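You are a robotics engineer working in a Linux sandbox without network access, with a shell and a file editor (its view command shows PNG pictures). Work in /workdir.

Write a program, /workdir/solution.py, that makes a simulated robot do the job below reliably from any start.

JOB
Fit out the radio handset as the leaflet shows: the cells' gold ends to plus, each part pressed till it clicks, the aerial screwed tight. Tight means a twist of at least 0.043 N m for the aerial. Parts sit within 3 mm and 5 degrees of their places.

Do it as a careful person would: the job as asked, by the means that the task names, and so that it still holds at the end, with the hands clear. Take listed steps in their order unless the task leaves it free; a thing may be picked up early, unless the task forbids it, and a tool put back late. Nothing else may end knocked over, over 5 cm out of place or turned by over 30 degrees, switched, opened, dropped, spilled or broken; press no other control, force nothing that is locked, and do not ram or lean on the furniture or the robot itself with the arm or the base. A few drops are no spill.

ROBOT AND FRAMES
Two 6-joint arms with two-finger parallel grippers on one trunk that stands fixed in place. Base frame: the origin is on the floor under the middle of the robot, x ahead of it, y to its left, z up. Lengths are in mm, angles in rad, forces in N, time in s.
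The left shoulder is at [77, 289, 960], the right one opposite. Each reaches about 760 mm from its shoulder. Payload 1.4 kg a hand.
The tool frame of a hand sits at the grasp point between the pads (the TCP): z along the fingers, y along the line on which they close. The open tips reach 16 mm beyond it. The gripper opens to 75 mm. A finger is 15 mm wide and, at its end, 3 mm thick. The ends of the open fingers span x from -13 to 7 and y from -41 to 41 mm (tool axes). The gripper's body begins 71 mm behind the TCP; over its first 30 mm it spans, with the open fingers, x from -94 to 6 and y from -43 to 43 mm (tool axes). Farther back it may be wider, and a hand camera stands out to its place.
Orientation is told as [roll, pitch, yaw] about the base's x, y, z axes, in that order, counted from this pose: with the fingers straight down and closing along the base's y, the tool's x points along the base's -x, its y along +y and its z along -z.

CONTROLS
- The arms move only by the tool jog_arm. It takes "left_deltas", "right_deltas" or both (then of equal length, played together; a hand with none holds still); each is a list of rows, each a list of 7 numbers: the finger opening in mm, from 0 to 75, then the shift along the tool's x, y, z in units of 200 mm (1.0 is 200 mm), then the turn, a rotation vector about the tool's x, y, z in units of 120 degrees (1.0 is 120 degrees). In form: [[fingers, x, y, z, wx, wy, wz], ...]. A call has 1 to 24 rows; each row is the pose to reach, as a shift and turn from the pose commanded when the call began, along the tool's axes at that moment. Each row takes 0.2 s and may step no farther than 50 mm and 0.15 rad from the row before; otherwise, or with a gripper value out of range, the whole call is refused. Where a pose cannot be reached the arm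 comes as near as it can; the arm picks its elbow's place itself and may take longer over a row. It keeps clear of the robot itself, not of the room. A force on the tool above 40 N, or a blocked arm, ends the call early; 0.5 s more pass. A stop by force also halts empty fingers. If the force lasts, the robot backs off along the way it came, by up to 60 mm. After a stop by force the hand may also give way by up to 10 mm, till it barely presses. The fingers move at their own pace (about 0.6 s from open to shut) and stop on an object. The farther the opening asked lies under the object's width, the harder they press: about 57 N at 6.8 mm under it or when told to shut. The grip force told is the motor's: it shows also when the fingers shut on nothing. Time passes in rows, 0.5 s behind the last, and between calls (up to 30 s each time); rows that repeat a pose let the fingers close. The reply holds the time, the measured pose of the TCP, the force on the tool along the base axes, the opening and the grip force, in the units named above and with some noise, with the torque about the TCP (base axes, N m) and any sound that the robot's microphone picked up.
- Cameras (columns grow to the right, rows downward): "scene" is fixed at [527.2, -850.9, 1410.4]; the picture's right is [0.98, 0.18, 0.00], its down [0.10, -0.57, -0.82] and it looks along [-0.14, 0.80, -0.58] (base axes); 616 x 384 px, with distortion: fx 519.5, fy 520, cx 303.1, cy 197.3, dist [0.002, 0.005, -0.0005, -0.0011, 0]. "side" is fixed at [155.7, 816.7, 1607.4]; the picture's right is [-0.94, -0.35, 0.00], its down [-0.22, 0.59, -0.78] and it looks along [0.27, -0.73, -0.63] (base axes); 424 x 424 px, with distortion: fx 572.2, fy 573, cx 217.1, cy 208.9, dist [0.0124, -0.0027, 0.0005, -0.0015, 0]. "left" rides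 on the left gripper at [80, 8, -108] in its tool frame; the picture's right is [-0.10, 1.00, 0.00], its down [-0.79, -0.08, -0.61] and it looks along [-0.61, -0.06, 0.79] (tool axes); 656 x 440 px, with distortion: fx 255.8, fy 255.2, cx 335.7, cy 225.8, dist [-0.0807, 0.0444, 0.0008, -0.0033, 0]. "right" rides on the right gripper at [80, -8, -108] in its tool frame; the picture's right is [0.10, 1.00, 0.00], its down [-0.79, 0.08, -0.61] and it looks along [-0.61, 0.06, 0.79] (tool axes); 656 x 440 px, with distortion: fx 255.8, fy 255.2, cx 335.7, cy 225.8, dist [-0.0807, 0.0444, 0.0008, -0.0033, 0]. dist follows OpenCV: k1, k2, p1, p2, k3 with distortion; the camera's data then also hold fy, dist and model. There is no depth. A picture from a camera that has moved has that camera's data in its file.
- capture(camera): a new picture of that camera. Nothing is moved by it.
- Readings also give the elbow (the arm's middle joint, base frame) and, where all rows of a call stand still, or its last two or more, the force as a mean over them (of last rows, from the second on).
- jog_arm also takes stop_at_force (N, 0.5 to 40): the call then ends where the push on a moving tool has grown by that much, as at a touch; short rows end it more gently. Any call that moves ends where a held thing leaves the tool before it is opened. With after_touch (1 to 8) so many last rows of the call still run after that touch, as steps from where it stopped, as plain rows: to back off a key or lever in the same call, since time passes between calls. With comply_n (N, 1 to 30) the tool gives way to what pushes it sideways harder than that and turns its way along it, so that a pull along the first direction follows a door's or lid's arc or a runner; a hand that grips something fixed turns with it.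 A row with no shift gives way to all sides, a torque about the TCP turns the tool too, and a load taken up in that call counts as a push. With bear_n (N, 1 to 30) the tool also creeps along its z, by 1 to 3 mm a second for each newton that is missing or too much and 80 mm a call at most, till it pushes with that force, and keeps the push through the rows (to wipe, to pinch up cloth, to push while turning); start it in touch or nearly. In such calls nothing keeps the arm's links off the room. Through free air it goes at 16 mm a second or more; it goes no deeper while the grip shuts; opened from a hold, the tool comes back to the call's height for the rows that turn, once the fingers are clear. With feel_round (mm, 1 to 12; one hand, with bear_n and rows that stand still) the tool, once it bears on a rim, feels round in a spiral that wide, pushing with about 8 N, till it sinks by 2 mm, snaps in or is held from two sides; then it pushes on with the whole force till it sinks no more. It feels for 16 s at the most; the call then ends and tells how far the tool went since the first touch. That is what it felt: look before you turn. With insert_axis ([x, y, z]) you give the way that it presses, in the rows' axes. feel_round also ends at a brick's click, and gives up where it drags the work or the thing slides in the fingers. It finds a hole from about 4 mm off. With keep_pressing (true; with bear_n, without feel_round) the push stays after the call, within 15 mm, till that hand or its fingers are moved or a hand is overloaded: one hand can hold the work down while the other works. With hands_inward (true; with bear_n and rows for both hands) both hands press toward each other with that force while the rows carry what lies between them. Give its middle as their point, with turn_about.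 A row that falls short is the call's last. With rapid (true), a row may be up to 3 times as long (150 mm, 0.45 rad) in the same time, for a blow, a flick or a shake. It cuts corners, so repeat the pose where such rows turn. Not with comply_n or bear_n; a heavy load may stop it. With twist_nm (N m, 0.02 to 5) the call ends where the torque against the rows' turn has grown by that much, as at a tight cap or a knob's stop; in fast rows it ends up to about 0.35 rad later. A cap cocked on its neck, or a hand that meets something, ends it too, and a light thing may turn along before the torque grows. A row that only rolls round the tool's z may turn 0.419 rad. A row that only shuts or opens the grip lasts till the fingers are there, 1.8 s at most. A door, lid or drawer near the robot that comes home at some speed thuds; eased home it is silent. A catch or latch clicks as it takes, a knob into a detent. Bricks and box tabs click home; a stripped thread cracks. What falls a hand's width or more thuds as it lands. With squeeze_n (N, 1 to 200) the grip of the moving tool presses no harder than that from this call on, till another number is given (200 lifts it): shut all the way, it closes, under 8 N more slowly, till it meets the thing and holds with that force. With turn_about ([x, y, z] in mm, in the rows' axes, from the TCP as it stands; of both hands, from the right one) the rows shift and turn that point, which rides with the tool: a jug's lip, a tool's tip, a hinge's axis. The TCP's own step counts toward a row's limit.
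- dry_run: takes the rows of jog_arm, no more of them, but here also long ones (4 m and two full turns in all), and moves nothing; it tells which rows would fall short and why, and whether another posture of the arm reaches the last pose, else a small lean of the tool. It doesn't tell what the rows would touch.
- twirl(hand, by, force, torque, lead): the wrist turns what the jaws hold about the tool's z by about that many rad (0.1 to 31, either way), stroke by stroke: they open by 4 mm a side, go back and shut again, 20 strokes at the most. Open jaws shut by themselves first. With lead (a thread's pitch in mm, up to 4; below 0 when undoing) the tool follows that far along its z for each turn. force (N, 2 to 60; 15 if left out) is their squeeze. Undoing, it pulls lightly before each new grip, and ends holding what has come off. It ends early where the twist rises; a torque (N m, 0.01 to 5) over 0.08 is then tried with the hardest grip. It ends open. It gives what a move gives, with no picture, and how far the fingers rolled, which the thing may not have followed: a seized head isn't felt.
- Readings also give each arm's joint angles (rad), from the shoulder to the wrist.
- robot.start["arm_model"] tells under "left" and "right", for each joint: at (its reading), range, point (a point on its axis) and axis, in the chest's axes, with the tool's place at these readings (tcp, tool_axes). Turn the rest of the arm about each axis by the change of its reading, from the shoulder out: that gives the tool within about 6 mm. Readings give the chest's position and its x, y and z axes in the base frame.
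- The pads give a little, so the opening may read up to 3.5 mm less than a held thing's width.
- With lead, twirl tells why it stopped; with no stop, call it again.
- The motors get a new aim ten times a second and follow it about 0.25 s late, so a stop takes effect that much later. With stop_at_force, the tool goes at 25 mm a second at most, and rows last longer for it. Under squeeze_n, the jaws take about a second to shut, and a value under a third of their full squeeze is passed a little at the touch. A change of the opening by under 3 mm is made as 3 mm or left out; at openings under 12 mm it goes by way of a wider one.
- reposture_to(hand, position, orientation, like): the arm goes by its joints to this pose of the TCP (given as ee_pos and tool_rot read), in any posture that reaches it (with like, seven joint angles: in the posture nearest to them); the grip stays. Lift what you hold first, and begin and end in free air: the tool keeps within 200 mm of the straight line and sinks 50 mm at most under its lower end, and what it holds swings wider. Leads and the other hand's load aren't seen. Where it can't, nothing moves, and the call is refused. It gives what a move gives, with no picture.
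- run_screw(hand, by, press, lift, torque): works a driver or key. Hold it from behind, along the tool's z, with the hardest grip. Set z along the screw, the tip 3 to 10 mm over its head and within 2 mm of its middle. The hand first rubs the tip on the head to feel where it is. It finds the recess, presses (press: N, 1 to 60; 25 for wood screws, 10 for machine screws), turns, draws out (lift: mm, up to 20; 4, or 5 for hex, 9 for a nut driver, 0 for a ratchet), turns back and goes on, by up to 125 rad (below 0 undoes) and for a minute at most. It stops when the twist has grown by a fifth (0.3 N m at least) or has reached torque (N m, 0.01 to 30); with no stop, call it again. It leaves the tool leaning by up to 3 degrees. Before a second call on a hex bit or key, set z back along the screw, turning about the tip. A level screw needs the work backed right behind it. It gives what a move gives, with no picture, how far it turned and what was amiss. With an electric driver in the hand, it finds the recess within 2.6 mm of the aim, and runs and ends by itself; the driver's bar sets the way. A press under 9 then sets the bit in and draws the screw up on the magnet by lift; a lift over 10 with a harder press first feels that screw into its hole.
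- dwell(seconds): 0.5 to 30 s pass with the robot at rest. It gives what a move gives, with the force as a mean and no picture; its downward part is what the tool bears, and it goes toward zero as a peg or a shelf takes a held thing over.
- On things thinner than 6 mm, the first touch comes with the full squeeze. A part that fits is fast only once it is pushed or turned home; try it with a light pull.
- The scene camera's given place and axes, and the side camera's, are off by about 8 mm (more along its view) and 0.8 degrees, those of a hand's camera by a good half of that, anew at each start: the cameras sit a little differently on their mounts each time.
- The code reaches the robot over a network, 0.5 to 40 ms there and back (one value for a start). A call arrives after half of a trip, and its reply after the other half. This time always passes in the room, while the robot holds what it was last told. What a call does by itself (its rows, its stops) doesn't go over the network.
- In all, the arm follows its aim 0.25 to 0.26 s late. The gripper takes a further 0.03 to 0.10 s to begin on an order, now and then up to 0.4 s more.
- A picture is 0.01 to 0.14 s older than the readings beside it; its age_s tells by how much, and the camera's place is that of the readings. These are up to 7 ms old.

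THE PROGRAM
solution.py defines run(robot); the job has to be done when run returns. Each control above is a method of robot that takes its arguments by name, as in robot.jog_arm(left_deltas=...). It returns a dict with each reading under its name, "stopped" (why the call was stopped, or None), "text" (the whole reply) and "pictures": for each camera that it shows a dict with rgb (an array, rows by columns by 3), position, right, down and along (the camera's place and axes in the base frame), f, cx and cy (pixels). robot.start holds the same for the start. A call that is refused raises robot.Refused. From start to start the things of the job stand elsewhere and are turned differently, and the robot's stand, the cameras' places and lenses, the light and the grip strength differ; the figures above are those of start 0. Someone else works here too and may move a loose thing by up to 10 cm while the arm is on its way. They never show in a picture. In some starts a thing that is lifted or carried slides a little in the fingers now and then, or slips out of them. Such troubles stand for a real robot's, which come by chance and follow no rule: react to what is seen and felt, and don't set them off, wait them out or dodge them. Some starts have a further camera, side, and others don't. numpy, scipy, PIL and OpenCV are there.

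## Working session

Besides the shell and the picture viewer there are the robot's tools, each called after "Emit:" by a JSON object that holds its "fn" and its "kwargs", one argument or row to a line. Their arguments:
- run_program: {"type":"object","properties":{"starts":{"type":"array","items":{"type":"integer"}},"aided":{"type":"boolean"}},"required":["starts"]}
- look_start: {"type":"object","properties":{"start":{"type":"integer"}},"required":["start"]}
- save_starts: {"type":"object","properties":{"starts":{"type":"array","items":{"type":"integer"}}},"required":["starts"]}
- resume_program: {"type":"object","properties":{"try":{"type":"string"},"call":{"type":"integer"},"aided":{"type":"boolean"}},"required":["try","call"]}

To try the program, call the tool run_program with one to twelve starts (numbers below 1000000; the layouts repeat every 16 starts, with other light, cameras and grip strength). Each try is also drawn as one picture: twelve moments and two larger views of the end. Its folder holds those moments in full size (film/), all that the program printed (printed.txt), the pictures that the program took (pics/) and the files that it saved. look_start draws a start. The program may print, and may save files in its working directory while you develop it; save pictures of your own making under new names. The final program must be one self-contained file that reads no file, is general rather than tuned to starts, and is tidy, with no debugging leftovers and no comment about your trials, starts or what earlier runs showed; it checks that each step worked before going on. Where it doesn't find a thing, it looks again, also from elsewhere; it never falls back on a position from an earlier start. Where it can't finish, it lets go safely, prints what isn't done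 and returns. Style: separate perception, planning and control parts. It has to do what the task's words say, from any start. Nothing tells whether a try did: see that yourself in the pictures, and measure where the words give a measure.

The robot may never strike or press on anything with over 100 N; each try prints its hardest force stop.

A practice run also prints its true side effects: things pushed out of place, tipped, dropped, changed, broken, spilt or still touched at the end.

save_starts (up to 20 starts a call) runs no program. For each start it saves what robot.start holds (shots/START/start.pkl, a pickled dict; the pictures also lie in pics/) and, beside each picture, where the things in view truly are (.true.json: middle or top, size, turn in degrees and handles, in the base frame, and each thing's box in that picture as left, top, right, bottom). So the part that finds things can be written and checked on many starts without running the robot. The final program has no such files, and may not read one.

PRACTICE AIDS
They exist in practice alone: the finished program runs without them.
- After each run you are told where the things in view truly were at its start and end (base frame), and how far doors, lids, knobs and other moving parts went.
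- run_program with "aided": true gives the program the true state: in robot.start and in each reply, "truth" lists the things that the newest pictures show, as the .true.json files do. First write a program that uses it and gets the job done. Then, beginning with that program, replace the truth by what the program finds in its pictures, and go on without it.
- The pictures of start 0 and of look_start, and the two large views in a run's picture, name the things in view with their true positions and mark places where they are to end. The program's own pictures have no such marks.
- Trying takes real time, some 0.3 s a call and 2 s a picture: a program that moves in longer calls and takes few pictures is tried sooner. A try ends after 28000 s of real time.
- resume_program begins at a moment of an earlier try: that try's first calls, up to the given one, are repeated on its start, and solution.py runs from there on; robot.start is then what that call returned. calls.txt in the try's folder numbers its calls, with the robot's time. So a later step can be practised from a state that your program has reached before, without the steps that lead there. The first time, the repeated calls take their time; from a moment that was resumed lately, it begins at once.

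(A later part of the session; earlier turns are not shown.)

```bash
cd /workdir; cat src/23_outline.py src/24_hand.py src/25_calibration.py src/26_parts.py
```

```text
# ======================================================================================
# Perception: outlines of the parts
# ======================================================================================

def lathe(*rings):
    """Points of a round solid about z, from the heights and radii of its rings."""
    angles = np.linspace(0, 2 * np.pi, 28, endpoint=False)
    return np.vstack([np.stack([r * np.cos(angles), r * np.sin(angles), np.full(len(angles), z)], -1)
                      for z, r in rings])


def block(*spans):
    """Corners of a box from its span along each axis."""
    return np.array(list(itertools.product(*spans)), float)


def outline(view, T, pieces):
    """Points on the visible outline of convex pieces at pose T.

    Yields for each piece its colour, the points in the part's frame, their pixels, and the
    outward directions in the picture."""
    shown = [view.project(apply(T, points)) for _, points in pieces]
    corners = [cv2.convexHull(p.astype(np.float32), returnPoints=False)[:, 0] for p in shown]
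    hulls = [p[c].astype(np.float32) for p, c in zip(shown, corners)]
    for index, (colour, points) in enumerate(pieces):
        ring = np.append(corners[index], corners[index][0])
        sides = np.diff(shown[index][ring], axis=0)
        run = np.append(0, np.cumsum(np.linalg.norm(sides, axis=1)))
        count = int(np.clip(run[-1] / 3, 12, 70))
        at = (np.arange(count) + 0.5) * run[-1] / count
        places = np.stack([np.interp(at, run, points[ring, k]) for k in range(3)], -1)
        outward = unit(sides[np.clip(np.searchsorted(run, at) - 1, 0, len(sides) - 1)][:, ::-1] * (1, -1))
        pixels = view.project(apply(T, places))
        keep = view.inside(pixels, 4)
        for hull in hulls[:index] + hulls[index + 1:]:
            keep &= [cv2.pointPolygonTest(hull, tuple(p), True) < -1 for p in (pixels + 1.5 * outward).tolist()]
        keep &= view.sample(view.hidden, pixels[None])[0] == 0
        if keep.any():
            yield colour, places[keep], pixels[keep], outward[keep]


def edge_offsets(view, colour, pixels, outward, reach):
    """How far out from each pixel a patch of this colour ends; NaN where it does not nearby."""
    steps = np.arange(-reach - 2.5, reach + 2.6, 0.5)
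    like = view.sample(view.likeness(colour), pixels[:, None] + outward[:, None] * steps[:, None])
    fall = (like[:, :-8] + like[:, 2:-6] - like[:, 6:-2] - like[:, 8:]) / 2
    ends = (fall[:, 1:-1] > 0.2) & (fall[:, 1:-1] >= np.maximum(fall[:, :-2], fall[:, 2:]))
    middles = steps[5:-5]
    offsets, found = middles[(ends * fall[:, 1:-1] / (1 + (middles / reach) ** 2)).argmax(1)], ends.any(1)
    window = np.linspace(-2.5, 2.5, 11)
    for _ in range(3):
        rgb = view.sample(view.rgb, pixels[:, None] + outward[:, None] * (offsets[:, None] + window)[..., None])
        beyond = rgb[:, -2:].mean(1, keepdims=True)
        contrast = rgb[:, :2].mean(1, keepdims=True) - beyond
        strength = np.maximum((contrast ** 2).sum(-1), 1e-6)
        share = np.clip(((rgb - beyond) * contrast).sum(-1) / strength, 0, 1)
        offsets = offsets + 5.5 * (share.mean(1) - 0.5)
    return np.where(found & (strength[:, 0] > 0.03), offsets, np.nan)


def outline_match(view, pieces, T):
    """The share of a part's outline at pose T that lies on edges."""
    offsets = [edge_offsets(view, colour, pixels, outward, 2) for colour, _, pixels, outward in outline(view, T, pieces)]
    return np.mean(np.abs(np.hstack(offsets + [np.nan])) < 1.2)


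def fit_outline(views, pieces, guess, prior, reach, slack=0.01):
    """Moves a part from a guessed pose till its outline meets the edges in the views.

    prior is the information on a twist in the axes of the views' frame, about the part's origin;
    reach is how many mm the guess may be off, slack by how many the views may disagree. Returns
    the pose, the share of the outline that met an edge less the share that lies within a larger
    patch, and the information gained."""
    anchor = pose(position=guess[:3, 3])
    zooms = [view.focal[0] / np.linalg.norm(view.pose[:3, 3] - guess[:3, 3]) for view in views]
    prior = linalg.block_diag(prior, spread(slack * np.repeat(zooms, 2)))

    def moved(xs):
        return anchor @ twist(xs[..., :6]) @ inverse(anchor) @ guess

    x = np.zeros(len(prior))
    for millimetres in (reach, reach / 2, 1.5, 1.0):
        edges, sought, spilt = [], 0, 0
        for index, (view, zoom) in enumerate(zip(views, zooms)):
            own = slice(6 + 2 * index, 8 + 2 * index)
            for colour, places, pixels, outward in outline(view, moved(x), pieces):
                pixels = pixels + x[own]
                offsets = edge_offsets(view, colour, pixels, outward, np.ceil(max(2.0, millimetres * zoom)))
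                good = ~np.isnan(offsets)
                edges.append((view, own, places[good], (pixels + offsets[:, None] * outward)[good], outward[good]))
                sought += len(good)
                spilt += (view.sample(view.mask(colour), (pixels + 3 * outward)[None])[0][~good] > 127).sum()
        if sum(len(edge[2]) for edge in edges) < 8:
            return guess, 0.0, np.zeros((6, 6))

        def residuals(xs):
            poses = moved(xs)
            return np.hstack([((view.project(apply(poses, places)) + xs[:, None, own] - pixels) * outward).sum(-1)
                              for view, own, places, pixels, outward in edges]) / 0.5

        steps = [0.01] * 3 + [1e-4] * 3 + [0.01] * (len(x) - 6)
        x, information, errors = robust_fit(residuals, x, steps, prior, rounds=3)
    match = ((np.abs(errors) < 2.5).sum() - spilt) / sought
    return moved(x), match, information[:6, :6]


# ======================================================================================
# Perception: the hand's own shape, in the tool's frame
# ======================================================================================

TIP = 15.3
# sections of a finger: z, x of its back and of its front, thickness
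FINGER = np.array([[TIP, -4.9, 6.1, 2.9], [0.0, -18.5, 6.5, 5.0], [-13.0, -29.0, 7.0, 7.4], [-20.0, -35.0, 7.0, 9.8],
                   [-38.0, -55.0, 7.0, 17.0], [-55.0, -88.0, 7.0, 24.0], [-71.0, -90.0, 7.0, 24.5]])
PALM = block((-94, 8), (-47, 47), (-101, -60))


def hand_mask(view, mount, opening, margin=2):
    """255 where the hand fills the picture of its own camera."""
    mask = np.zeros(view.grey.shape, np.uint8)
    sections = [block((back, front), (opening / 2, opening / 2 + thick), (z,)) for z, back, front, thick in FINGER]
    solids = [np.vstack(pair) * (1, sign, 1) for pair in itertools.pairwise(sections) for sign in (1, -1)]
    for solid in solids + [PALM]:
        corners = view.pixels(apply(inverse(mount), solid))
        cv2.fillConvexPoly(mask, cv2.convexHull(np.int32(np.round(corners))), 255)
    mask[int(corners[:, 1].min()) + 60:] = 255
    return cv2.dilate(mask, np.ones((2 * margin + 1,) * 2, np.uint8))


# ======================================================================================
# Perception: where the hands truly are
# ======================================================================================

BACKLASH = np.array([3.4, 1.0, 0.3, 0.8, 1.8, 1.1]) / 1000
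WRIST_SAG = 0.009
# the end of the finger on the tool's +y side, with y counted from its pad
FINGER_END = np.array([[6.1, 0.1, 15.3], [6.1, 2.9, 15.3], [-4.9, 0.1, 15.3], [-18.5, 0.1, 0.0],
                       [7.0, 0.1, -13.0], [7.0, 7.2, -13.0]])


class ArmModel:
    """Turns an arm's motor angles into the true poses of its tool and camera."""

    # how large the errors of the joints' zeros, of the camera's mount and of the arm's base tend to be
    DOUBTS = ([0.025, 0.012, 0.012, 0.05, 0.05, 0.06] + [4, 4, 4, 0.007, 0.007, 0.007]
              + [2, 2, 2, 0.012, 0.012, 1e-5])

    def __init__(self, side, told_mount, errors=np.zeros(18)):
        foot = pose(position=ARM_BASE * (1, SIDES[side], 1))
        self.side, self.told_mount, self.errors, self.zeros = side, told_mount, errors, errors[..., :6]
        self.mount = told_mount @ twist(errors[..., 6:12])
        self.base = foot @ twist(errors[..., 12:]) @ inverse(foot)

    @staticmethod
    def bending(q, drive):
        """How far the links lie from their motors, which last drove them in these directions."""
        sag = WRIST_SAG * np.sin(q[..., 1:4].sum(-1, keepdims=True)) * np.eye(6)[3]
        return sag - BACKLASH * drive

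    def joints(self, motors, drive):
        return motors + self.zeros + self.bending(motors, drive)

    def motors(self, joints, drive=0.0):
        return joints - self.zeros - self.bending(joints, drive)

    def tool(self, joints):
        return self.base @ forward(self.side, joints)

    def camera(self, motors, drive):
        return self.tool(self.joints(motors, drive)) @ self.mount

    def solve(self, tool):
        return backward(self.side, inverse(self.base) @ tool)

    def room(self, joints):
        return joint_room(self.motors(joints))


# a posture, and the camera's pose toward the handset with the information on it
Sighting = collections.namedtuple("Sighting", "side motors drive camera information")


def weigher(information, sigmas):
    """Matrix that scales an error to standard deviations, given further independent noise."""
    return np.linalg.cholesky(np.linalg.inv(np.linalg.inv(information + 1e-6 * np.eye(6))
                                            + np.diag(np.square(sigmas)))).T


def measure_mount(views, mount, opening):
    """The tool's pose in its camera's frame by the finger ends in the views, and the information on it."""
    view = views[0].repainted(np.percentile([view.rgb for view in views], 70, axis=0))
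    finger = FINGER_END + (0, opening / 2, 0)
    tool, met, information = fit_outline([view], [("black", finger), ("black", finger * (1, -1, 1))],
                                         inverse(mount), spread([5] * 3, [0.01] * 3), 8)
    return (tool, information) if met > 0.4 else None


def calibrate(models, sightings, fingers):
    """Fits the arms' errors to their views of the handset and of their own fingers.

    Returns the new models, the handset's pose and the typical misfit in standard deviations."""
    rough = np.array([models[s.side].camera(s.motors, s.drive) @ inverse(s.camera) for s in sightings])
    rough = pose(position=np.median(rough[:, :3, 3], 0)) @ turn(Z, np.angle(np.exp(1j * heading_of(rough)).sum()))
    sightings = [s._replace(information=weigher(s.information, [0.3] * 3 + [0.001] * 3)) for s in sightings]

    def unpack(xs):
        handset = rough @ pose(position=xs[..., :3]) @ turn(Z, xs[..., 3])
        return handset, {side: ArmModel(side, models[side].told_mount, xs[..., 4 + 18 * k:22 + 18 * k])
                         for k, side in enumerate(SIDES)}

    def residuals(xs):
        (handset, fitted), out = unpack(xs[:, None]), []
        for side, model in fitted.items():
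            if seen := [np.array(column) for column in zip(*(s[1:] for s in sightings if s.side == side))]:
                misfit = untwist(inverse(handset @ seen[2]) @ model.camera(*seen[:2]))
                out.append(seen[3] @ misfit[..., None])
            if fingers.get(side):
                tool, information = fingers[side]
                misfit = untwist(pose(position=-tool[:3, 3]) @ inverse(pose(tool[:3, :3]) @ model.mount))
                out.append(misfit @ weigher(information, [0.15] * 3 + [0.003] * 3).T)
        return np.hstack([errors.reshape(len(xs), -1) for errors in out])

    sigmas = np.array([50, 50, 50, 0.2] + 2 * ArmModel.DOUBTS)
    x, _, errors = robust_fit(residuals, 0 * sigmas, 1e-4 * sigmas, spread(sigmas), rounds=12)
    handset, fitted = unpack(x)
    return fitted, handset, np.percentile(np.abs(errors), 80)


def place_handset(view, camera, information, rough, table, doubt):
    """The pose of the handset in the frame of a view, from the camera's pose toward it and from
    its lying flat on the table within doubt mm of a rough pose."""
    weights = weigher(information, [0.02] * 3 + [1e-4] * 3)
    rough = shift(*rough[:2, 3], table) @ turn(Z, heading_of(rough))

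    def residuals(xs):
        return untwist(inverse(rough @ twist(xs) @ camera) @ view.pose) @ weights.T

    prior = spread([doubt, doubt, 0.8, 0.006, 0.006, doubt / 120])
    first = untwist(inverse(rough) @ view.pose @ inverse(camera))
    return rough @ twist(robust_fit(residuals, first, [0.01] * 3 + [1e-4] * 3, prior, rounds=5)[0])


# ======================================================================================
# Perception: the loose parts. A part's frame lies at its middle, turned like the handset's
# when the part is in its seat.
# ======================================================================================

class Kind:
    """A sort of thing: its convex, coloured pieces and the ways it can rest on a level top."""

    def __init__(self, name, pieces, rests, axis=None):
        self.name, self.pieces, self.axis = name, pieces, axis
        self.points = np.vstack([points for _, points in pieces])
        self.half = np.abs(self.points).max(0)
        self.rests = [shift(z=-apply(T, self.points)[:, 2].min()) @ T for T in rests]

    def foot(self, T):
        return apply(T, self.points)[..., 2].min(-1)


def lying(points):
    return points[:, [2, 0, 1]]


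def knob(colour):
    return Kind(colour + " knob", [(colour, lathe((-10.1, 7.2), (9.0, 7.2))),
                                   (colour, lathe((4.9, 8.75), (9.3, 8.75), (10.1, 7.95)))],
                [np.eye(4), turn(X, np.pi), turn(X, np.pi / 2 - 0.1)], Z)


CELL = Kind("cell", [("green", lying(lathe((-24.5, 7), (8, 7)))), ("gold", lying(lathe((8, 7), (24.5, 7))))],
            [np.eye(4)], X)
COVER = Kind("cover", [("black", block((-32.4, 32.4), (-26.9, 26.9), (-11.25, 11.25)))], [np.eye(4)])
CRYSTAL = Kind("crystal", [("orange", block((-8, 8), (-4, 4), (-12, 12)))],
               [turn(X, np.pi / 2), np.eye(4), turn(Y, np.pi / 2)])
RED_KNOB, BLUE_KNOB = knob("red"), knob("blue")
AERIAL = Kind("aerial", [("dark", lathe((-50, 7.25), (-23.8, 7.25), (-20.5, 3.5))),
                         ("dark", lathe((44.3, 3.3), (49, 3.3), (50, 2.3)))],
              [np.eye(4), turn(X, np.pi / 2 + 0.055)], Z)
HOLDER = Kind("holder", [("wood", block((-38, 38), (-75, 75), (-4, 4)))], [np.eye(4)])


def showing(view, colour, points):
    """For each point 1 where the view shows this colour, 0 where another, NaN where nothing."""
    pixels = view.project(points).reshape(-1, 2)
    inside = view.inside(pixels)
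    columns, rows = np.int32(np.where(inside[:, None], pixels + 0.5, 0)).T
    seen = inside & (view.hidden[rows, columns] == 0)
    return np.where(seen, view.mask(colour)[rows, columns] / 255, np.nan).reshape(points.shape[:-1])


def mean_seen(values, axis):
    """Mean of the values that are not NaN, taken lower where they are few."""
    return np.nansum(values, axis) / (np.isfinite(values).sum(axis) + 0.3)


def blob_spots(views, kind, table):
    """Places where the views agree on a patch as coloured and as large as the kind's first piece."""
    colour, points = kind.pieces[0]
    sizes = np.sort(np.ptp(points, axis=0))
    least, most = 0.3 * sizes[0] * sizes[1], 2.6 * sizes[1] * sizes[2]
    heights, tracks = table + np.arange(2.0, 70.0, 3.0), []
    for view in views:
        _, _, stats, middles = cv2.connectedComponentsWithStats(view.mask(colour) & ~view.hidden)
        areas, middles = stats[1:, 4][stats[1:, 4] > 15], middles[1:][stats[1:, 4] > 15]
        if len(areas):
            track = np.stack([view.on_level(middles, height) for height in heights], 1)
            local = apply(inverse(view.pose), track[:, 3])
            areas = areas * local[:, 2] ** 3 / np.linalg.norm(local, axis=1) / view.focal.prod()
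            tracks += list(track[(areas > least) & (areas < most) & (np.linalg.norm(local, axis=1) < 700)])
    if not tracks:
        return []
    tracks = np.array(tracks)
    agreed = mean_seen(np.array([showing(view, colour, tracks) for view in views]), 0)
    weights = (agreed >= agreed.max(1, keepdims=True) - 0.03) * np.exp(-(heights - table) / 30)
    places = (tracks * weights[..., None]).sum(1) / weights.sum(1, keepdims=True)
    places, spots = places[agreed.max(1) > 0.55], []
    while len(places):
        near = np.linalg.norm(places[:, None] - places, axis=-1) < 6 + 0.25 * sizes[2]
        group = near[near.sum(1).argmax()]
        spots.append(np.median(places[group], 0))
        places = places[~group]
    return spots


def clear_views(views, kind, T, count=8):
    """The nearest views in which most of a thing at pose T would show."""
    points = apply(T, kind.points)
    views = [view for view in views if np.isfinite(showing(view, kind.pieces[0][0], points)).mean() > 0.6]
    return sorted(views, key=lambda view: np.linalg.norm(view.pose[:3, 3] - T[:3, 3]))[:count]


def filling(views, kind, poses):
    """How well the kind's colours fill its shape at each of these poses."""
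    shares = []
    for colour, points in kind.pieces:
        points = points[::max(1, len(points) // 12)]
        inner = np.vstack([points.mean(0) + share * (points - points.mean(0)) for share in (0.4, 0.8)])
        shares.append(mean_seen(np.array([showing(view, colour, apply(poses, inner)) for view in views]), (0, 2)))
    return 0.5 * (np.mean(shares, 0) + np.min(shares, 0))


def settled(kind, T, levels):
    """The nearest pose in which the thing rests on one of these levels, if there is one nearby."""
    for rest, level in itertools.product(kind.rests, levels):
        up, wanted = T[2, :3], rest[2, :3]
        if kind.axis is None:
            wanted = np.abs(wanted) * np.where(up < 0, -1, 1)
        else:
            along = wanted @ kind.axis
            wanted = along * kind.axis + np.sqrt(max(1 - along ** 2, 0)) * unit(up - (up @ kind.axis) * kind.axis)
        if up @ wanted > np.cos(0.13) and T[2, 3] - level - rest[2, 3] < 4:
            level_pose = T @ turn(np.cross(wanted, up), 1.0)
            level_pose[2, 3] = level + rest[2, 3]
            return level_pose
    return None


def refine_part(views, kind, guess, levels):
    """Fits a part that lies about at the guessed pose. Returns its pose and how well it matched."""
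    views, reach = clear_views(views, kind, guess), max(6.0, 0.25 * kind.half[:2].max())
    if not views:
        return guess, 0.0
    T, met, _ = fit_outline(views, kind.pieces, guess, spread([reach, reach, 2.0], [0.05, 0.05, 0.3]), reach, 1.0)
    level_pose = settled(kind, T, levels)
    if level_pose is not None:
        T, met, _ = fit_outline(views, kind.pieces, level_pose, spread([3, 3, 0.3], [0.003, 0.003, 0.1]), 3.0, 1.0)
    return T, met * min(1.0, filling(views, kind, T[None])[0] / 0.75)


def guesses(views, kind, spot, rest, levels):
    """The likeliest poses of a thing that rests in a given way with its first piece near a spot."""
    upright = kind.axis is not None and abs(rest[2, :3] @ kind.axis) > 0.9
    turns = turn(Z, np.linspace(0, 2 * np.pi, 1 if upright else 36, endpoint=False))
    turned = pose(position=spot) @ turns @ pose(rest[:3, :3]) @ pose(position=-kind.pieces[0][1].mean(0))
    lifts = np.array(levels) - kind.foot(turned[0])
    for lift in [*lifts[(lifts > -12) & (lifts < 14)], *[0.0] * int(lifts.max() < -3)]:
        poses = pose(position=block((-3, 0, 3), (-3, 0, 3), (lift,)))[:, None] @ turned
        fills = filling(views, kind, poses.reshape(-1, 4, 4)).reshape(poses.shape[:2])
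        best = fills.max(0).argmax()
        for k in [best, (best + 9) % 36] if kind.axis is None else [best]:
            if fills[:, k].max() > max(0.45, fills.max() - 0.15):
                yield poses[fills[:, k].argmax(), k]


def find_parts(views, kind, levels, least=0.45):
    """Poses of all things of a kind in the views, the best match first; levels start with the table's."""
    found = []
    for spot in blob_spots(views, kind, levels[0]):
        near = clear_views(views, kind, pose(position=spot))
        for index, rest in enumerate(kind.rests if near else ()):
            fits = [refine_part(views, kind, guess, levels) for guess in guesses(near, kind, spot, rest, levels)]
            found += [(T, met - 0.04 * (index > 0)) for T, met in fits]
    kept = []
    for T, met in sorted(found, key=lambda fit: -fit[1]):
        if met > least and all(np.linalg.norm((T - other)[:3, 3]) > 13 for other, _ in kept):
            kept.append((T, met))
    return kept


def spot_part(view, kind, rough, doubt):
    """The pose of a part that rests within doubt mm of a rough pose, from one near view; None if it is not there."""
    T, match, _ = fit_outline([view], kind.pieces, rough, spread([doubt, doubt, 0.6, 0.003, 0.003, doubt / 40]),
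                              2 + 1.2 * doubt)
    return T if match > 0.45 and filling([view], kind, T[None])[0] > 0.25 else None


def spot_held_part(view, mount, kind, held, slides, sure):
    """A held part's pose in the tool frame, and how well it matches. It was at held, and may since have
    slid in these directions or swung between the pads. If that pose was sure, it stands till it fits badly."""
    view = copy.copy(view)
    view.pose = mount
    modes = np.array([np.append(2.5 * slide * (1, 0, 1), np.zeros(3)) for slide in slides]
                     + [0.05 * np.append(np.cross(Y, held[:3, 3] - 10 * Z), Y)])
    prior = np.linalg.inv(modes.T @ modes + np.diag(np.square([0.7, 0.4, 0.7, 0.012, 0.001, 0.012])))
    before = outline_match(view, kind.pieces, held)
    fits = [fit_outline([view], kind.pieces, held, prior, reach)[:2] for reach in (3.0, 7.0, 12.0)]
    T, match = max(fits, key=lambda fit: fit[1] - 0.01 * np.linalg.norm((fit[0] - held)[:3, 3]))
    if match < 0.4 or (sure and outline_match(view, kind.pieces, T) < before + 0.2):
        return held, max(before, match)
    return T, match
```

```bash
cd /workdir; cat src/27_room.py src/30_survey.py src/31_clearance.py
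```

```text
# ======================================================================================
# Perception: what else stands on the table
# ======================================================================================

Box = collections.namedtuple("Box", "pose half")


def spanned(T, *spans):
    """The box with these spans along the axes of a pose."""
    spans = np.array(spans, float)
    return Box(T @ pose(position=spans.mean(1)), np.ptp(spans, axis=1) / 2)


def textured_points(views):
    """Places of the marks that two views have in common."""
    sift, matcher, marked, points = cv2.SIFT_create(700), cv2.BFMatcher(), [], [np.zeros((0, 3))]
    for view in views:
        marks, looks = sift.detectAndCompute(np.uint8(np.clip(200 * view.grey, 0, 255)), ~view.hidden)
        if len(marks) > 2:
            marked.append((view.pose[:3, 3], unit(view.rays([m.pt for m in marks]) @ view.pose[:3, :3].T), looks))
    for (eye, rays, looks), (other_eye, other_rays, other_looks) in itertools.combinations(marked, 2):
        pairs = np.array([(a.queryIdx, a.trainIdx) for a, b in matcher.knnMatch(looks, other_looks, k=2)
                          if a.distance < 0.75 * b.distance], int).reshape(-1, 2)
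        u, v, base = rays[pairs[:, 0]], other_rays[pairs[:, 1]], other_eye - eye
        cosine = (u * v).sum(1)
        sine2 = np.maximum(1 - cosine ** 2, 1e-9)
        near, far = (u @ base - cosine * (v @ base)) / sine2, (cosine * (u @ base) - v @ base) / sine2
        first, second = eye + near[:, None] * u, other_eye + far[:, None] * v
        good = (sine2 > 0.03) & (np.minimum(near, far) > 80) & (near < 800) & (np.linalg.norm(first - second, axis=1) < 5)
        points.append((first + second)[good] / 2)
    return np.vstack(points)


def find_leaflet(views, table, rng):
    """A box round the leaflet that leans back behind the parts, or None if none shows."""
    points = textured_points(views)
    points = points[(points[:, 2] > table + 12) & (points[:, 2] < table + 320)]
    points = points[np.unique(np.round(points / 6), axis=0, return_index=True)[1]]
    if len(points) < 30:
        return None
    corners = points[rng.integers(len(points), size=(3, 3000))]
    normals = unit(np.cross(corners[1] - corners[0], corners[2] - corners[0]))
    near = np.abs(normals @ points.T - (normals * corners[0]).sum(1, keepdims=True)) < 4
    support = near.sum(1) * (np.linalg.norm(normals[:, :2], axis=1) > 0.7)
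    if support.max() < max(30, 0.1 * len(points)):
        return None
    near = near[support.argmax()]
    for _ in range(3):
        middle = points[near].mean(0)
        normal = np.linalg.svd(points[near] - middle, full_matrices=False)[2][2]
        near = np.abs((points - middle) @ normal) < 5
    normal = normal * np.sign(normal[2])
    along = unit(np.cross(Z, normal))
    up = np.cross(normal, along)
    left, right = np.percentile((points[near] - middle) @ along, (1, 99))
    more = max(45.0, 440 - (right - left))
    foot = pose(np.column_stack([along, up, normal]), middle + up * (table - middle[2]) / up[2])
    return spanned(foot, (left - more, right + more), (0, 320), (-80, 3))


def paleness(views, height, step):
    """A grid over the table at some height, and the share of the views that show its points pale."""
    xs, ys = np.arange(100, 850, step), np.arange(-800, 600, step)
    grid = np.stack([*np.meshgrid(xs, ys, indexing="ij"), np.full((len(xs), len(ys)), height)], -1)
    pale = np.array([showing(view, "pale", grid) for view in views])
    return grid, np.where(np.isfinite(pale).sum(0) > 2, mean_seen(pale, 0), np.nan)


def within(points, boxes, margin):
    return np.any([(np.abs(apply(inverse(box.pose), points)) <= box.half + margin).all(-1) for box in boxes], 0)


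def find_clutter(views, table, known):
    """Boxes round the low things that are not among the known boxes."""
    grid, pale = paleness(views, table + 10, 5.0)
    labels, count = ndimage.label(ndimage.binary_opening((pale < 0.17) & ~within(grid, known, 14), np.ones((3, 3))))
    boxes = []
    for label in range(1, count + 1):
        middle, size, angle = cv2.minAreaRect(np.float32(grid[labels == label][:, :2]))
        if max(size) < 170:
            boxes.append(Box(shift(*middle, table + 18) @ turn(Z, np.radians(angle)), np.append(size, 28) / 2 + 4))
    return boxes


def find_ground(views, table, known):
    """Points of the table top near the known boxes that lie well away from its edges."""
    grid, pale = paleness(views, table, 10.0)
    top = ndimage.binary_fill_holes((pale > 0.6) | within(grid, known, 12))
    return grid[(ndimage.distance_transform_edt(top, sampling=10.0) > 45) & within(grid, known, 110)]
# ======================================================================================
# Planning: where to look from
# ======================================================================================

LEVERS = np.array([450.0, 450.0, 380.0, 260.0, 240.0, 220.0])  # mm that the hand sweeps for each rad


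def hand_pose(position, heading=0.0, lean=0.0, bank=0.0):
    """Tool pose with the camera behind a heading and the fingers leaning toward it from straight down."""
    return pose(position=position) @ turn(Z, heading) @ turn(Y, -lean) @ turn(X, bank) @ pose(FINGERS_DOWN)


def park_pose(side):
    return hand_pose((320.0, 310.0 * SIDES[side], 1085.0), lean=0.55)


def survey_poses(side):
    """High poses that together show the table in front of an arm."""
    sign = SIDES[side]
    return [hand_pose((x, sign * y, z), sign * heading, lean) for x, y, z, heading, lean in (
        (400, 190, 1010, 0.0, 0.6), (385, 170, 975, 0.0, 0.25), (310, 150, 965, 0.0, 0.0),
        (310, 20, 965, -0.2, 0.1), (385, 30, 975, -0.2, 0.3), (405, 60, 990, -0.2, 0.55))]


def calibration_postures(model, handset, count, rng):
    """Postures as unlike each other as may be that show the whole handset from a safe height."""
    tries = 6000
    places = handset[:3, 3] + rng.uniform((-170, -150, 175), (15, 150, 240), (tries, 3))
    poses = hand_pose(places, rng.uniform(-np.pi, np.pi, tries), rng.uniform(-0.5, 0.7, tries),
                      rng.uniform(-0.45, 0.45, tries))
    q, cameras = model.solve(poses), poses @ model.mount
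    seen = apply(inverse(cameras) @ handset, block((-75, 75), (-40, 45), (FACE,)))
    slopes = seen[..., :2] / seen[..., 2:]
    good = ((model.room(q) > 0.15) & (np.abs(slopes[..., 0]).max(1) < 1.0) & (slopes[..., 1].min(1) > -0.8)
            & (slopes[..., 1].max(1) < -0.08) & (cameras[:, 2, 3] > handset[2, 3] + 210)
            & (cameras[:, 0, 3] < handset[0, 3] + 40) & (SIDES[model.side] * places[:, 1] > -130))
    distance = np.linalg.norm(cameras[:, :3, 3] - handset[:3, 3], axis=1)
    q = q[good][np.argsort(distance[good])[:150]]
    if len(q) == 0:
        return q
    marks, chosen = np.column_stack([q[:, 0], q[:, 1:4].sum(1), q[:, 4], q[:, 5] / 2]), [0]
    while len(chosen) < min(count, len(q)):
        chosen.append(np.linalg.norm(marks[:, None] - marks[chosen], axis=-1).min(1).argmax())
    return q[chosen][np.argsort(q[chosen, 5])]


# ======================================================================================
# Planning: the things on the table, and how near the arm comes to them
# ======================================================================================

HANDSET_BODY = ((-85, 85), (-56, 56), (0, FACE))
# spans of what stands on the face: socket, boss, stud, and on each side stick, bay wall and cell clips
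HANDSET_SOLIDS = ([((-51.5, -28.5), (33.5, 48.5), (FACE, 38)), ((-9, 9), (31, 49), (FACE, 34)),
                   ((-3, 3), (37, 43), (FACE, 42))]
                  + [span for x in (-1, 1) for span in (
                      ((60 * x - 11, 60 * x + 11), (-19, 3), (FACE, 37)),
                      ((60 * x - 3, 60 * x + 3), (-11, -5), (FACE, 54)),
                      ((28 * x - 2, 28 * x + 2), (-45, 3), (FACE, 46)),
                      ((18.5 * x - 3, 18.5 * x + 3), (-46, 4), (FACE, 40)),
                      ((10 * x - 1.5, 10 * x + 1.5), (-28.5, -13.5), (FACE, 41)))])
# the coloured patches of the face
HANDSET_PATCHES = [("dark", block((-29.5, 29.5), (-46, 4), (FACE, 46))),
                   ("dark", block((-51.5, -28.5), (33.5, 48.5), (FACE, 38))),
                   ("dark", lathe((FACE, 9), (34, 9)) + (0, 40, 0))] + [
    patch for colour, middle in RINGS.items()
    for patch in ((colour, lathe((0, RING_RADIUS)) + middle), ("dark", lathe((0, 15), (12, 4)) + middle))]
DARK_COLOURS = {"dark", "black", "green"}


class Part:
    """A part of the job: its seat in the handset's frame, and where it lies while it is loose.

    travel is its way from the seat's mouth to home; once within entered mm of home it is inside."""

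    def __init__(self, name, kind, seat, travel, entered):
        self.name, self.kind, self.seat, self.travel, self.entered = name, kind, seat, travel, entered
        self.pose, self.seated, self.fitted = None, False, False


def job_parts():
    """The parts in the leaflet's order."""
    return [Part("first cell", CELL, shift(-0.3, -6, 41), 12.0, 4.5),
            Part("second cell", CELL, shift(-0.3, -36, 41), 12.0, 4.5),
            Part("cover", COVER, shift(0, -21, 41.25), 17.0, 8.0),
            Part("crystal", CRYSTAL, shift(-40, 41, 42), 8.0, 4.5),
            Part("red knob", RED_KNOB, shift(-60, -8, 54.1), 10.0, 5.0),
            Part("blue knob", BLUE_KNOB, shift(60, -8, 54.1), 10.0, 5.0),
            Part("aerial", AERIAL, shift(0, 40, 84), 8.0, 5.3)]


class World:
    """What is known about the table."""

    def __init__(self, handset):
        self.handset, self.table, self.parts = handset, handset[2, 3], job_parts()
        self.holder, self.fixtures, self.ground = None, [], np.zeros((0, 3))

    @property
    def levels(self):
        return self.table, self.table + 2 * HOLDER.half[2]

    def place_of(self, part):
        return self.handset @ part.seat if part.seated else part.pose

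    def others(self, part):
        return [(other.kind, self.place_of(other)) for other in self.parts
                if other is not part and self.place_of(other) is not None]

    def boxes(self, without=None):
        boxes = [spanned(self.handset, *spans) for spans in [HANDSET_BODY] + HANDSET_SOLIDS] + self.fixtures
        if self.holder is not None:
            boxes += [Box(self.holder, HOLDER.half), spanned(self.holder, (-27, 27), (-48, 48), (0, 15))]
        return boxes + [Box(T, kind.half) for kind, T in self.others(without)]

    def confusing(self, part, T, eye):
        """The solids that, seen from eye, may hide a part at pose T or look like it."""
        colours = {colour for colour, _ in part.kind.pieces}
        colours |= DARK_COLOURS if colours & DARK_COLOURS else set()
        solids = [(colour, apply(self.handset, points)) for colour, points in HANDSET_PATCHES]
        solids += [(kind.pieces[0][0], apply(place, kind.points)) for kind, place in self.others(part)]
        distance = np.linalg.norm(T[:3, 3] - eye)
        return [points for colour, points in solids if colour in colours
                or (np.linalg.norm(points.mean(0) - eye) < distance and points[:, 2].max() > part.kind.foot(T))]


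def finger_balls():
    """Centres and radii of balls that fill the finger on the tool's +y side, y counted from its pad."""
    balls = []
    for z in (13.8, 10.0, 5.5, 0.0, -7.0, -16.0, -27.0, -41.0, -58.0):
        back, front, thick = (np.interp(-z, -FINGER[:, 0], column) for column in FINGER[:, 1:].T)
        balls += [(x, thick / 2, z, thick / 2) for x in np.linspace(back + thick / 2, front - thick / 2, 4)]
    return np.array(balls)


FINGER_BALLS = finger_balls()
# the gripper's body, its motor and its camera
BODY_BALLS = np.array([(x, y, -86, 20) for x in (-8, -44, -80) for y in (-32, 0, 32)]
                      + [(-44, 0, -125, 38), (-44, 0, -166, 42), (15, 0, -130, 22), (50, 0, -128, 22),
                         (88, 0, -118, 32)])


def hand_balls(opening):
    finger = FINGER_BALLS + (0, opening / 2, 0, 0)
    return np.vstack([finger, finger * (1, -1, 1, 1), BODY_BALLS])


def part_balls(kind, T):
    """Balls that fill a part at pose T."""
    radius = min(kind.half.min(), 8.0)
    spots = block(*(np.linspace(radius - half, half - radius, int(half / radius + 0.5)) for half in kind.half))
    return np.column_stack([apply(T, spots), np.full(len(spots), radius)])


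def arm_balls(model, q, balls):
    """Centres and radii of balls that ride with the tool, and of some along the forearm."""
    frames = [model.base @ frame for frame in link_poses(model.side, q)]
    elbow, knuckle, wrist = (frame[..., :3, 3] for frame in frames[2:5])
    links = np.stack([wrist, knuckle, (2 * knuckle + elbow) / 3, (knuckle + 2 * elbow) / 3], -2)
    return np.concatenate([apply(frames[-1], balls[:, :3]), links], -2), np.append(balls[:, 3], [45, 45, 55, 55])


def other_hand(side):
    """A box round the parked hand of the other arm."""
    return spanned(park_pose(side) @ shift(y=-2 * park_pose(side)[1, 3]), (-100, 110), (-60, 60), (-230, 20))


def clearance(centres, radii, boxes, most=40.0):
    """For each set of balls the least distance to any of the boxes."""
    least = np.full(centres.shape[:-2], most)
    low, high = (centres - radii[:, None]).min(-2), (centres + radii[:, None]).max(-2)
    for box in boxes:
        extent = np.abs(box.pose[:3, :3]) @ box.half + most
        near = ((low < box.pose[:3, 3] + extent) & (high > box.pose[:3, 3] - extent)).all(-1)
        beyond = np.abs(apply(inverse(box.pose), centres[near])) - box.half
        distance = np.sqrt((np.maximum(beyond, 0) ** 2).sum(-1)) + np.minimum(beyond.max(-1), 0) - radii
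        least[near] = np.minimum(least[near], distance.min(-1))
    return least


def height_over(centres, radii, level):
    return (centres[..., 2] - radii).min(-1) - level


def raised(model, T, height):
    """The tool's pose so much higher: straight up, else back along the fingers or toward the arm's foot."""
    home = unit((ARM_BASE * (1, SIDES[model.side], 1) - T[:3, 3]) * (1, 1, 0))
    ways = np.array([Z, T[:3, 2] / min(T[2, 2], -0.5), Z + 0.35 * home, Z + home])
    poses = pose(position=height * ways) @ T
    return poses[np.argmax(np.minimum(model.room(model.solve(poses)), 0.04))]


def free_path(model, start, goal, balls, world, boxes):
    """Joint angles of a low way from start to goal that keeps clear of the boxes, or None."""
    def stations(q):
        T = model.tool(q)
        home = unit((ARM_BASE * (1, SIDES[model.side], 1) - T[:3, 3]) * (1, 1, 0))
        steps = np.array([up * Z + back * home for up in (0, 20, 40, 65, 95, 135, 190) for back in (0, 50, 120)])
        qs = model.solve(pose(position=steps) @ T)
        return np.vstack([q, qs[1:][model.room(qs[1:]) > 0.03]])

    def gaps(way):
        centres, radii = arm_balls(model, way, balls)
        return (np.minimum(clearance(centres, radii, boxes), height_over(centres, radii, world.table)),
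                centres[..., :len(balls), 2].min(-1) - world.table)

    def cost(a, b, count):
        a, b = np.broadcast_arrays(a, b)
        way = np.linspace(a, b, count, axis=-2)
        gap, rise = gaps(way)
        wanted = np.minimum(*(end_gap + 0.3 * np.linalg.norm((way - end) * LEVERS, axis=-1)
                              for end, end_gap in zip((start, goal), end_gaps)))
        lack = np.maximum(np.minimum(wanted, 20.0) - gap, 0).max(-1)
        return np.linalg.norm((b - a) * LEVERS, axis=-1) * (1 + rise.mean(-1) / 200) + 60 * lack + 1e4 * (lack > 9)

    boxes = boxes + [other_hand(model.side)]
    end_gaps, first, last = gaps(np.array([start, goal]))[0], stations(start), stations(goal)
    count = int(np.linalg.norm((goal - start) * LEVERS) / 35) + 5
    total = cost(start, first, 8)[:, None] + cost(first[:, None], last, count) + cost(last, goal, 8)
    if total.min() > 1e4:
        return None
    i, j = np.unravel_index(total.argmin(), total.shape)
    return np.array([first[i], last[j], goal])
```

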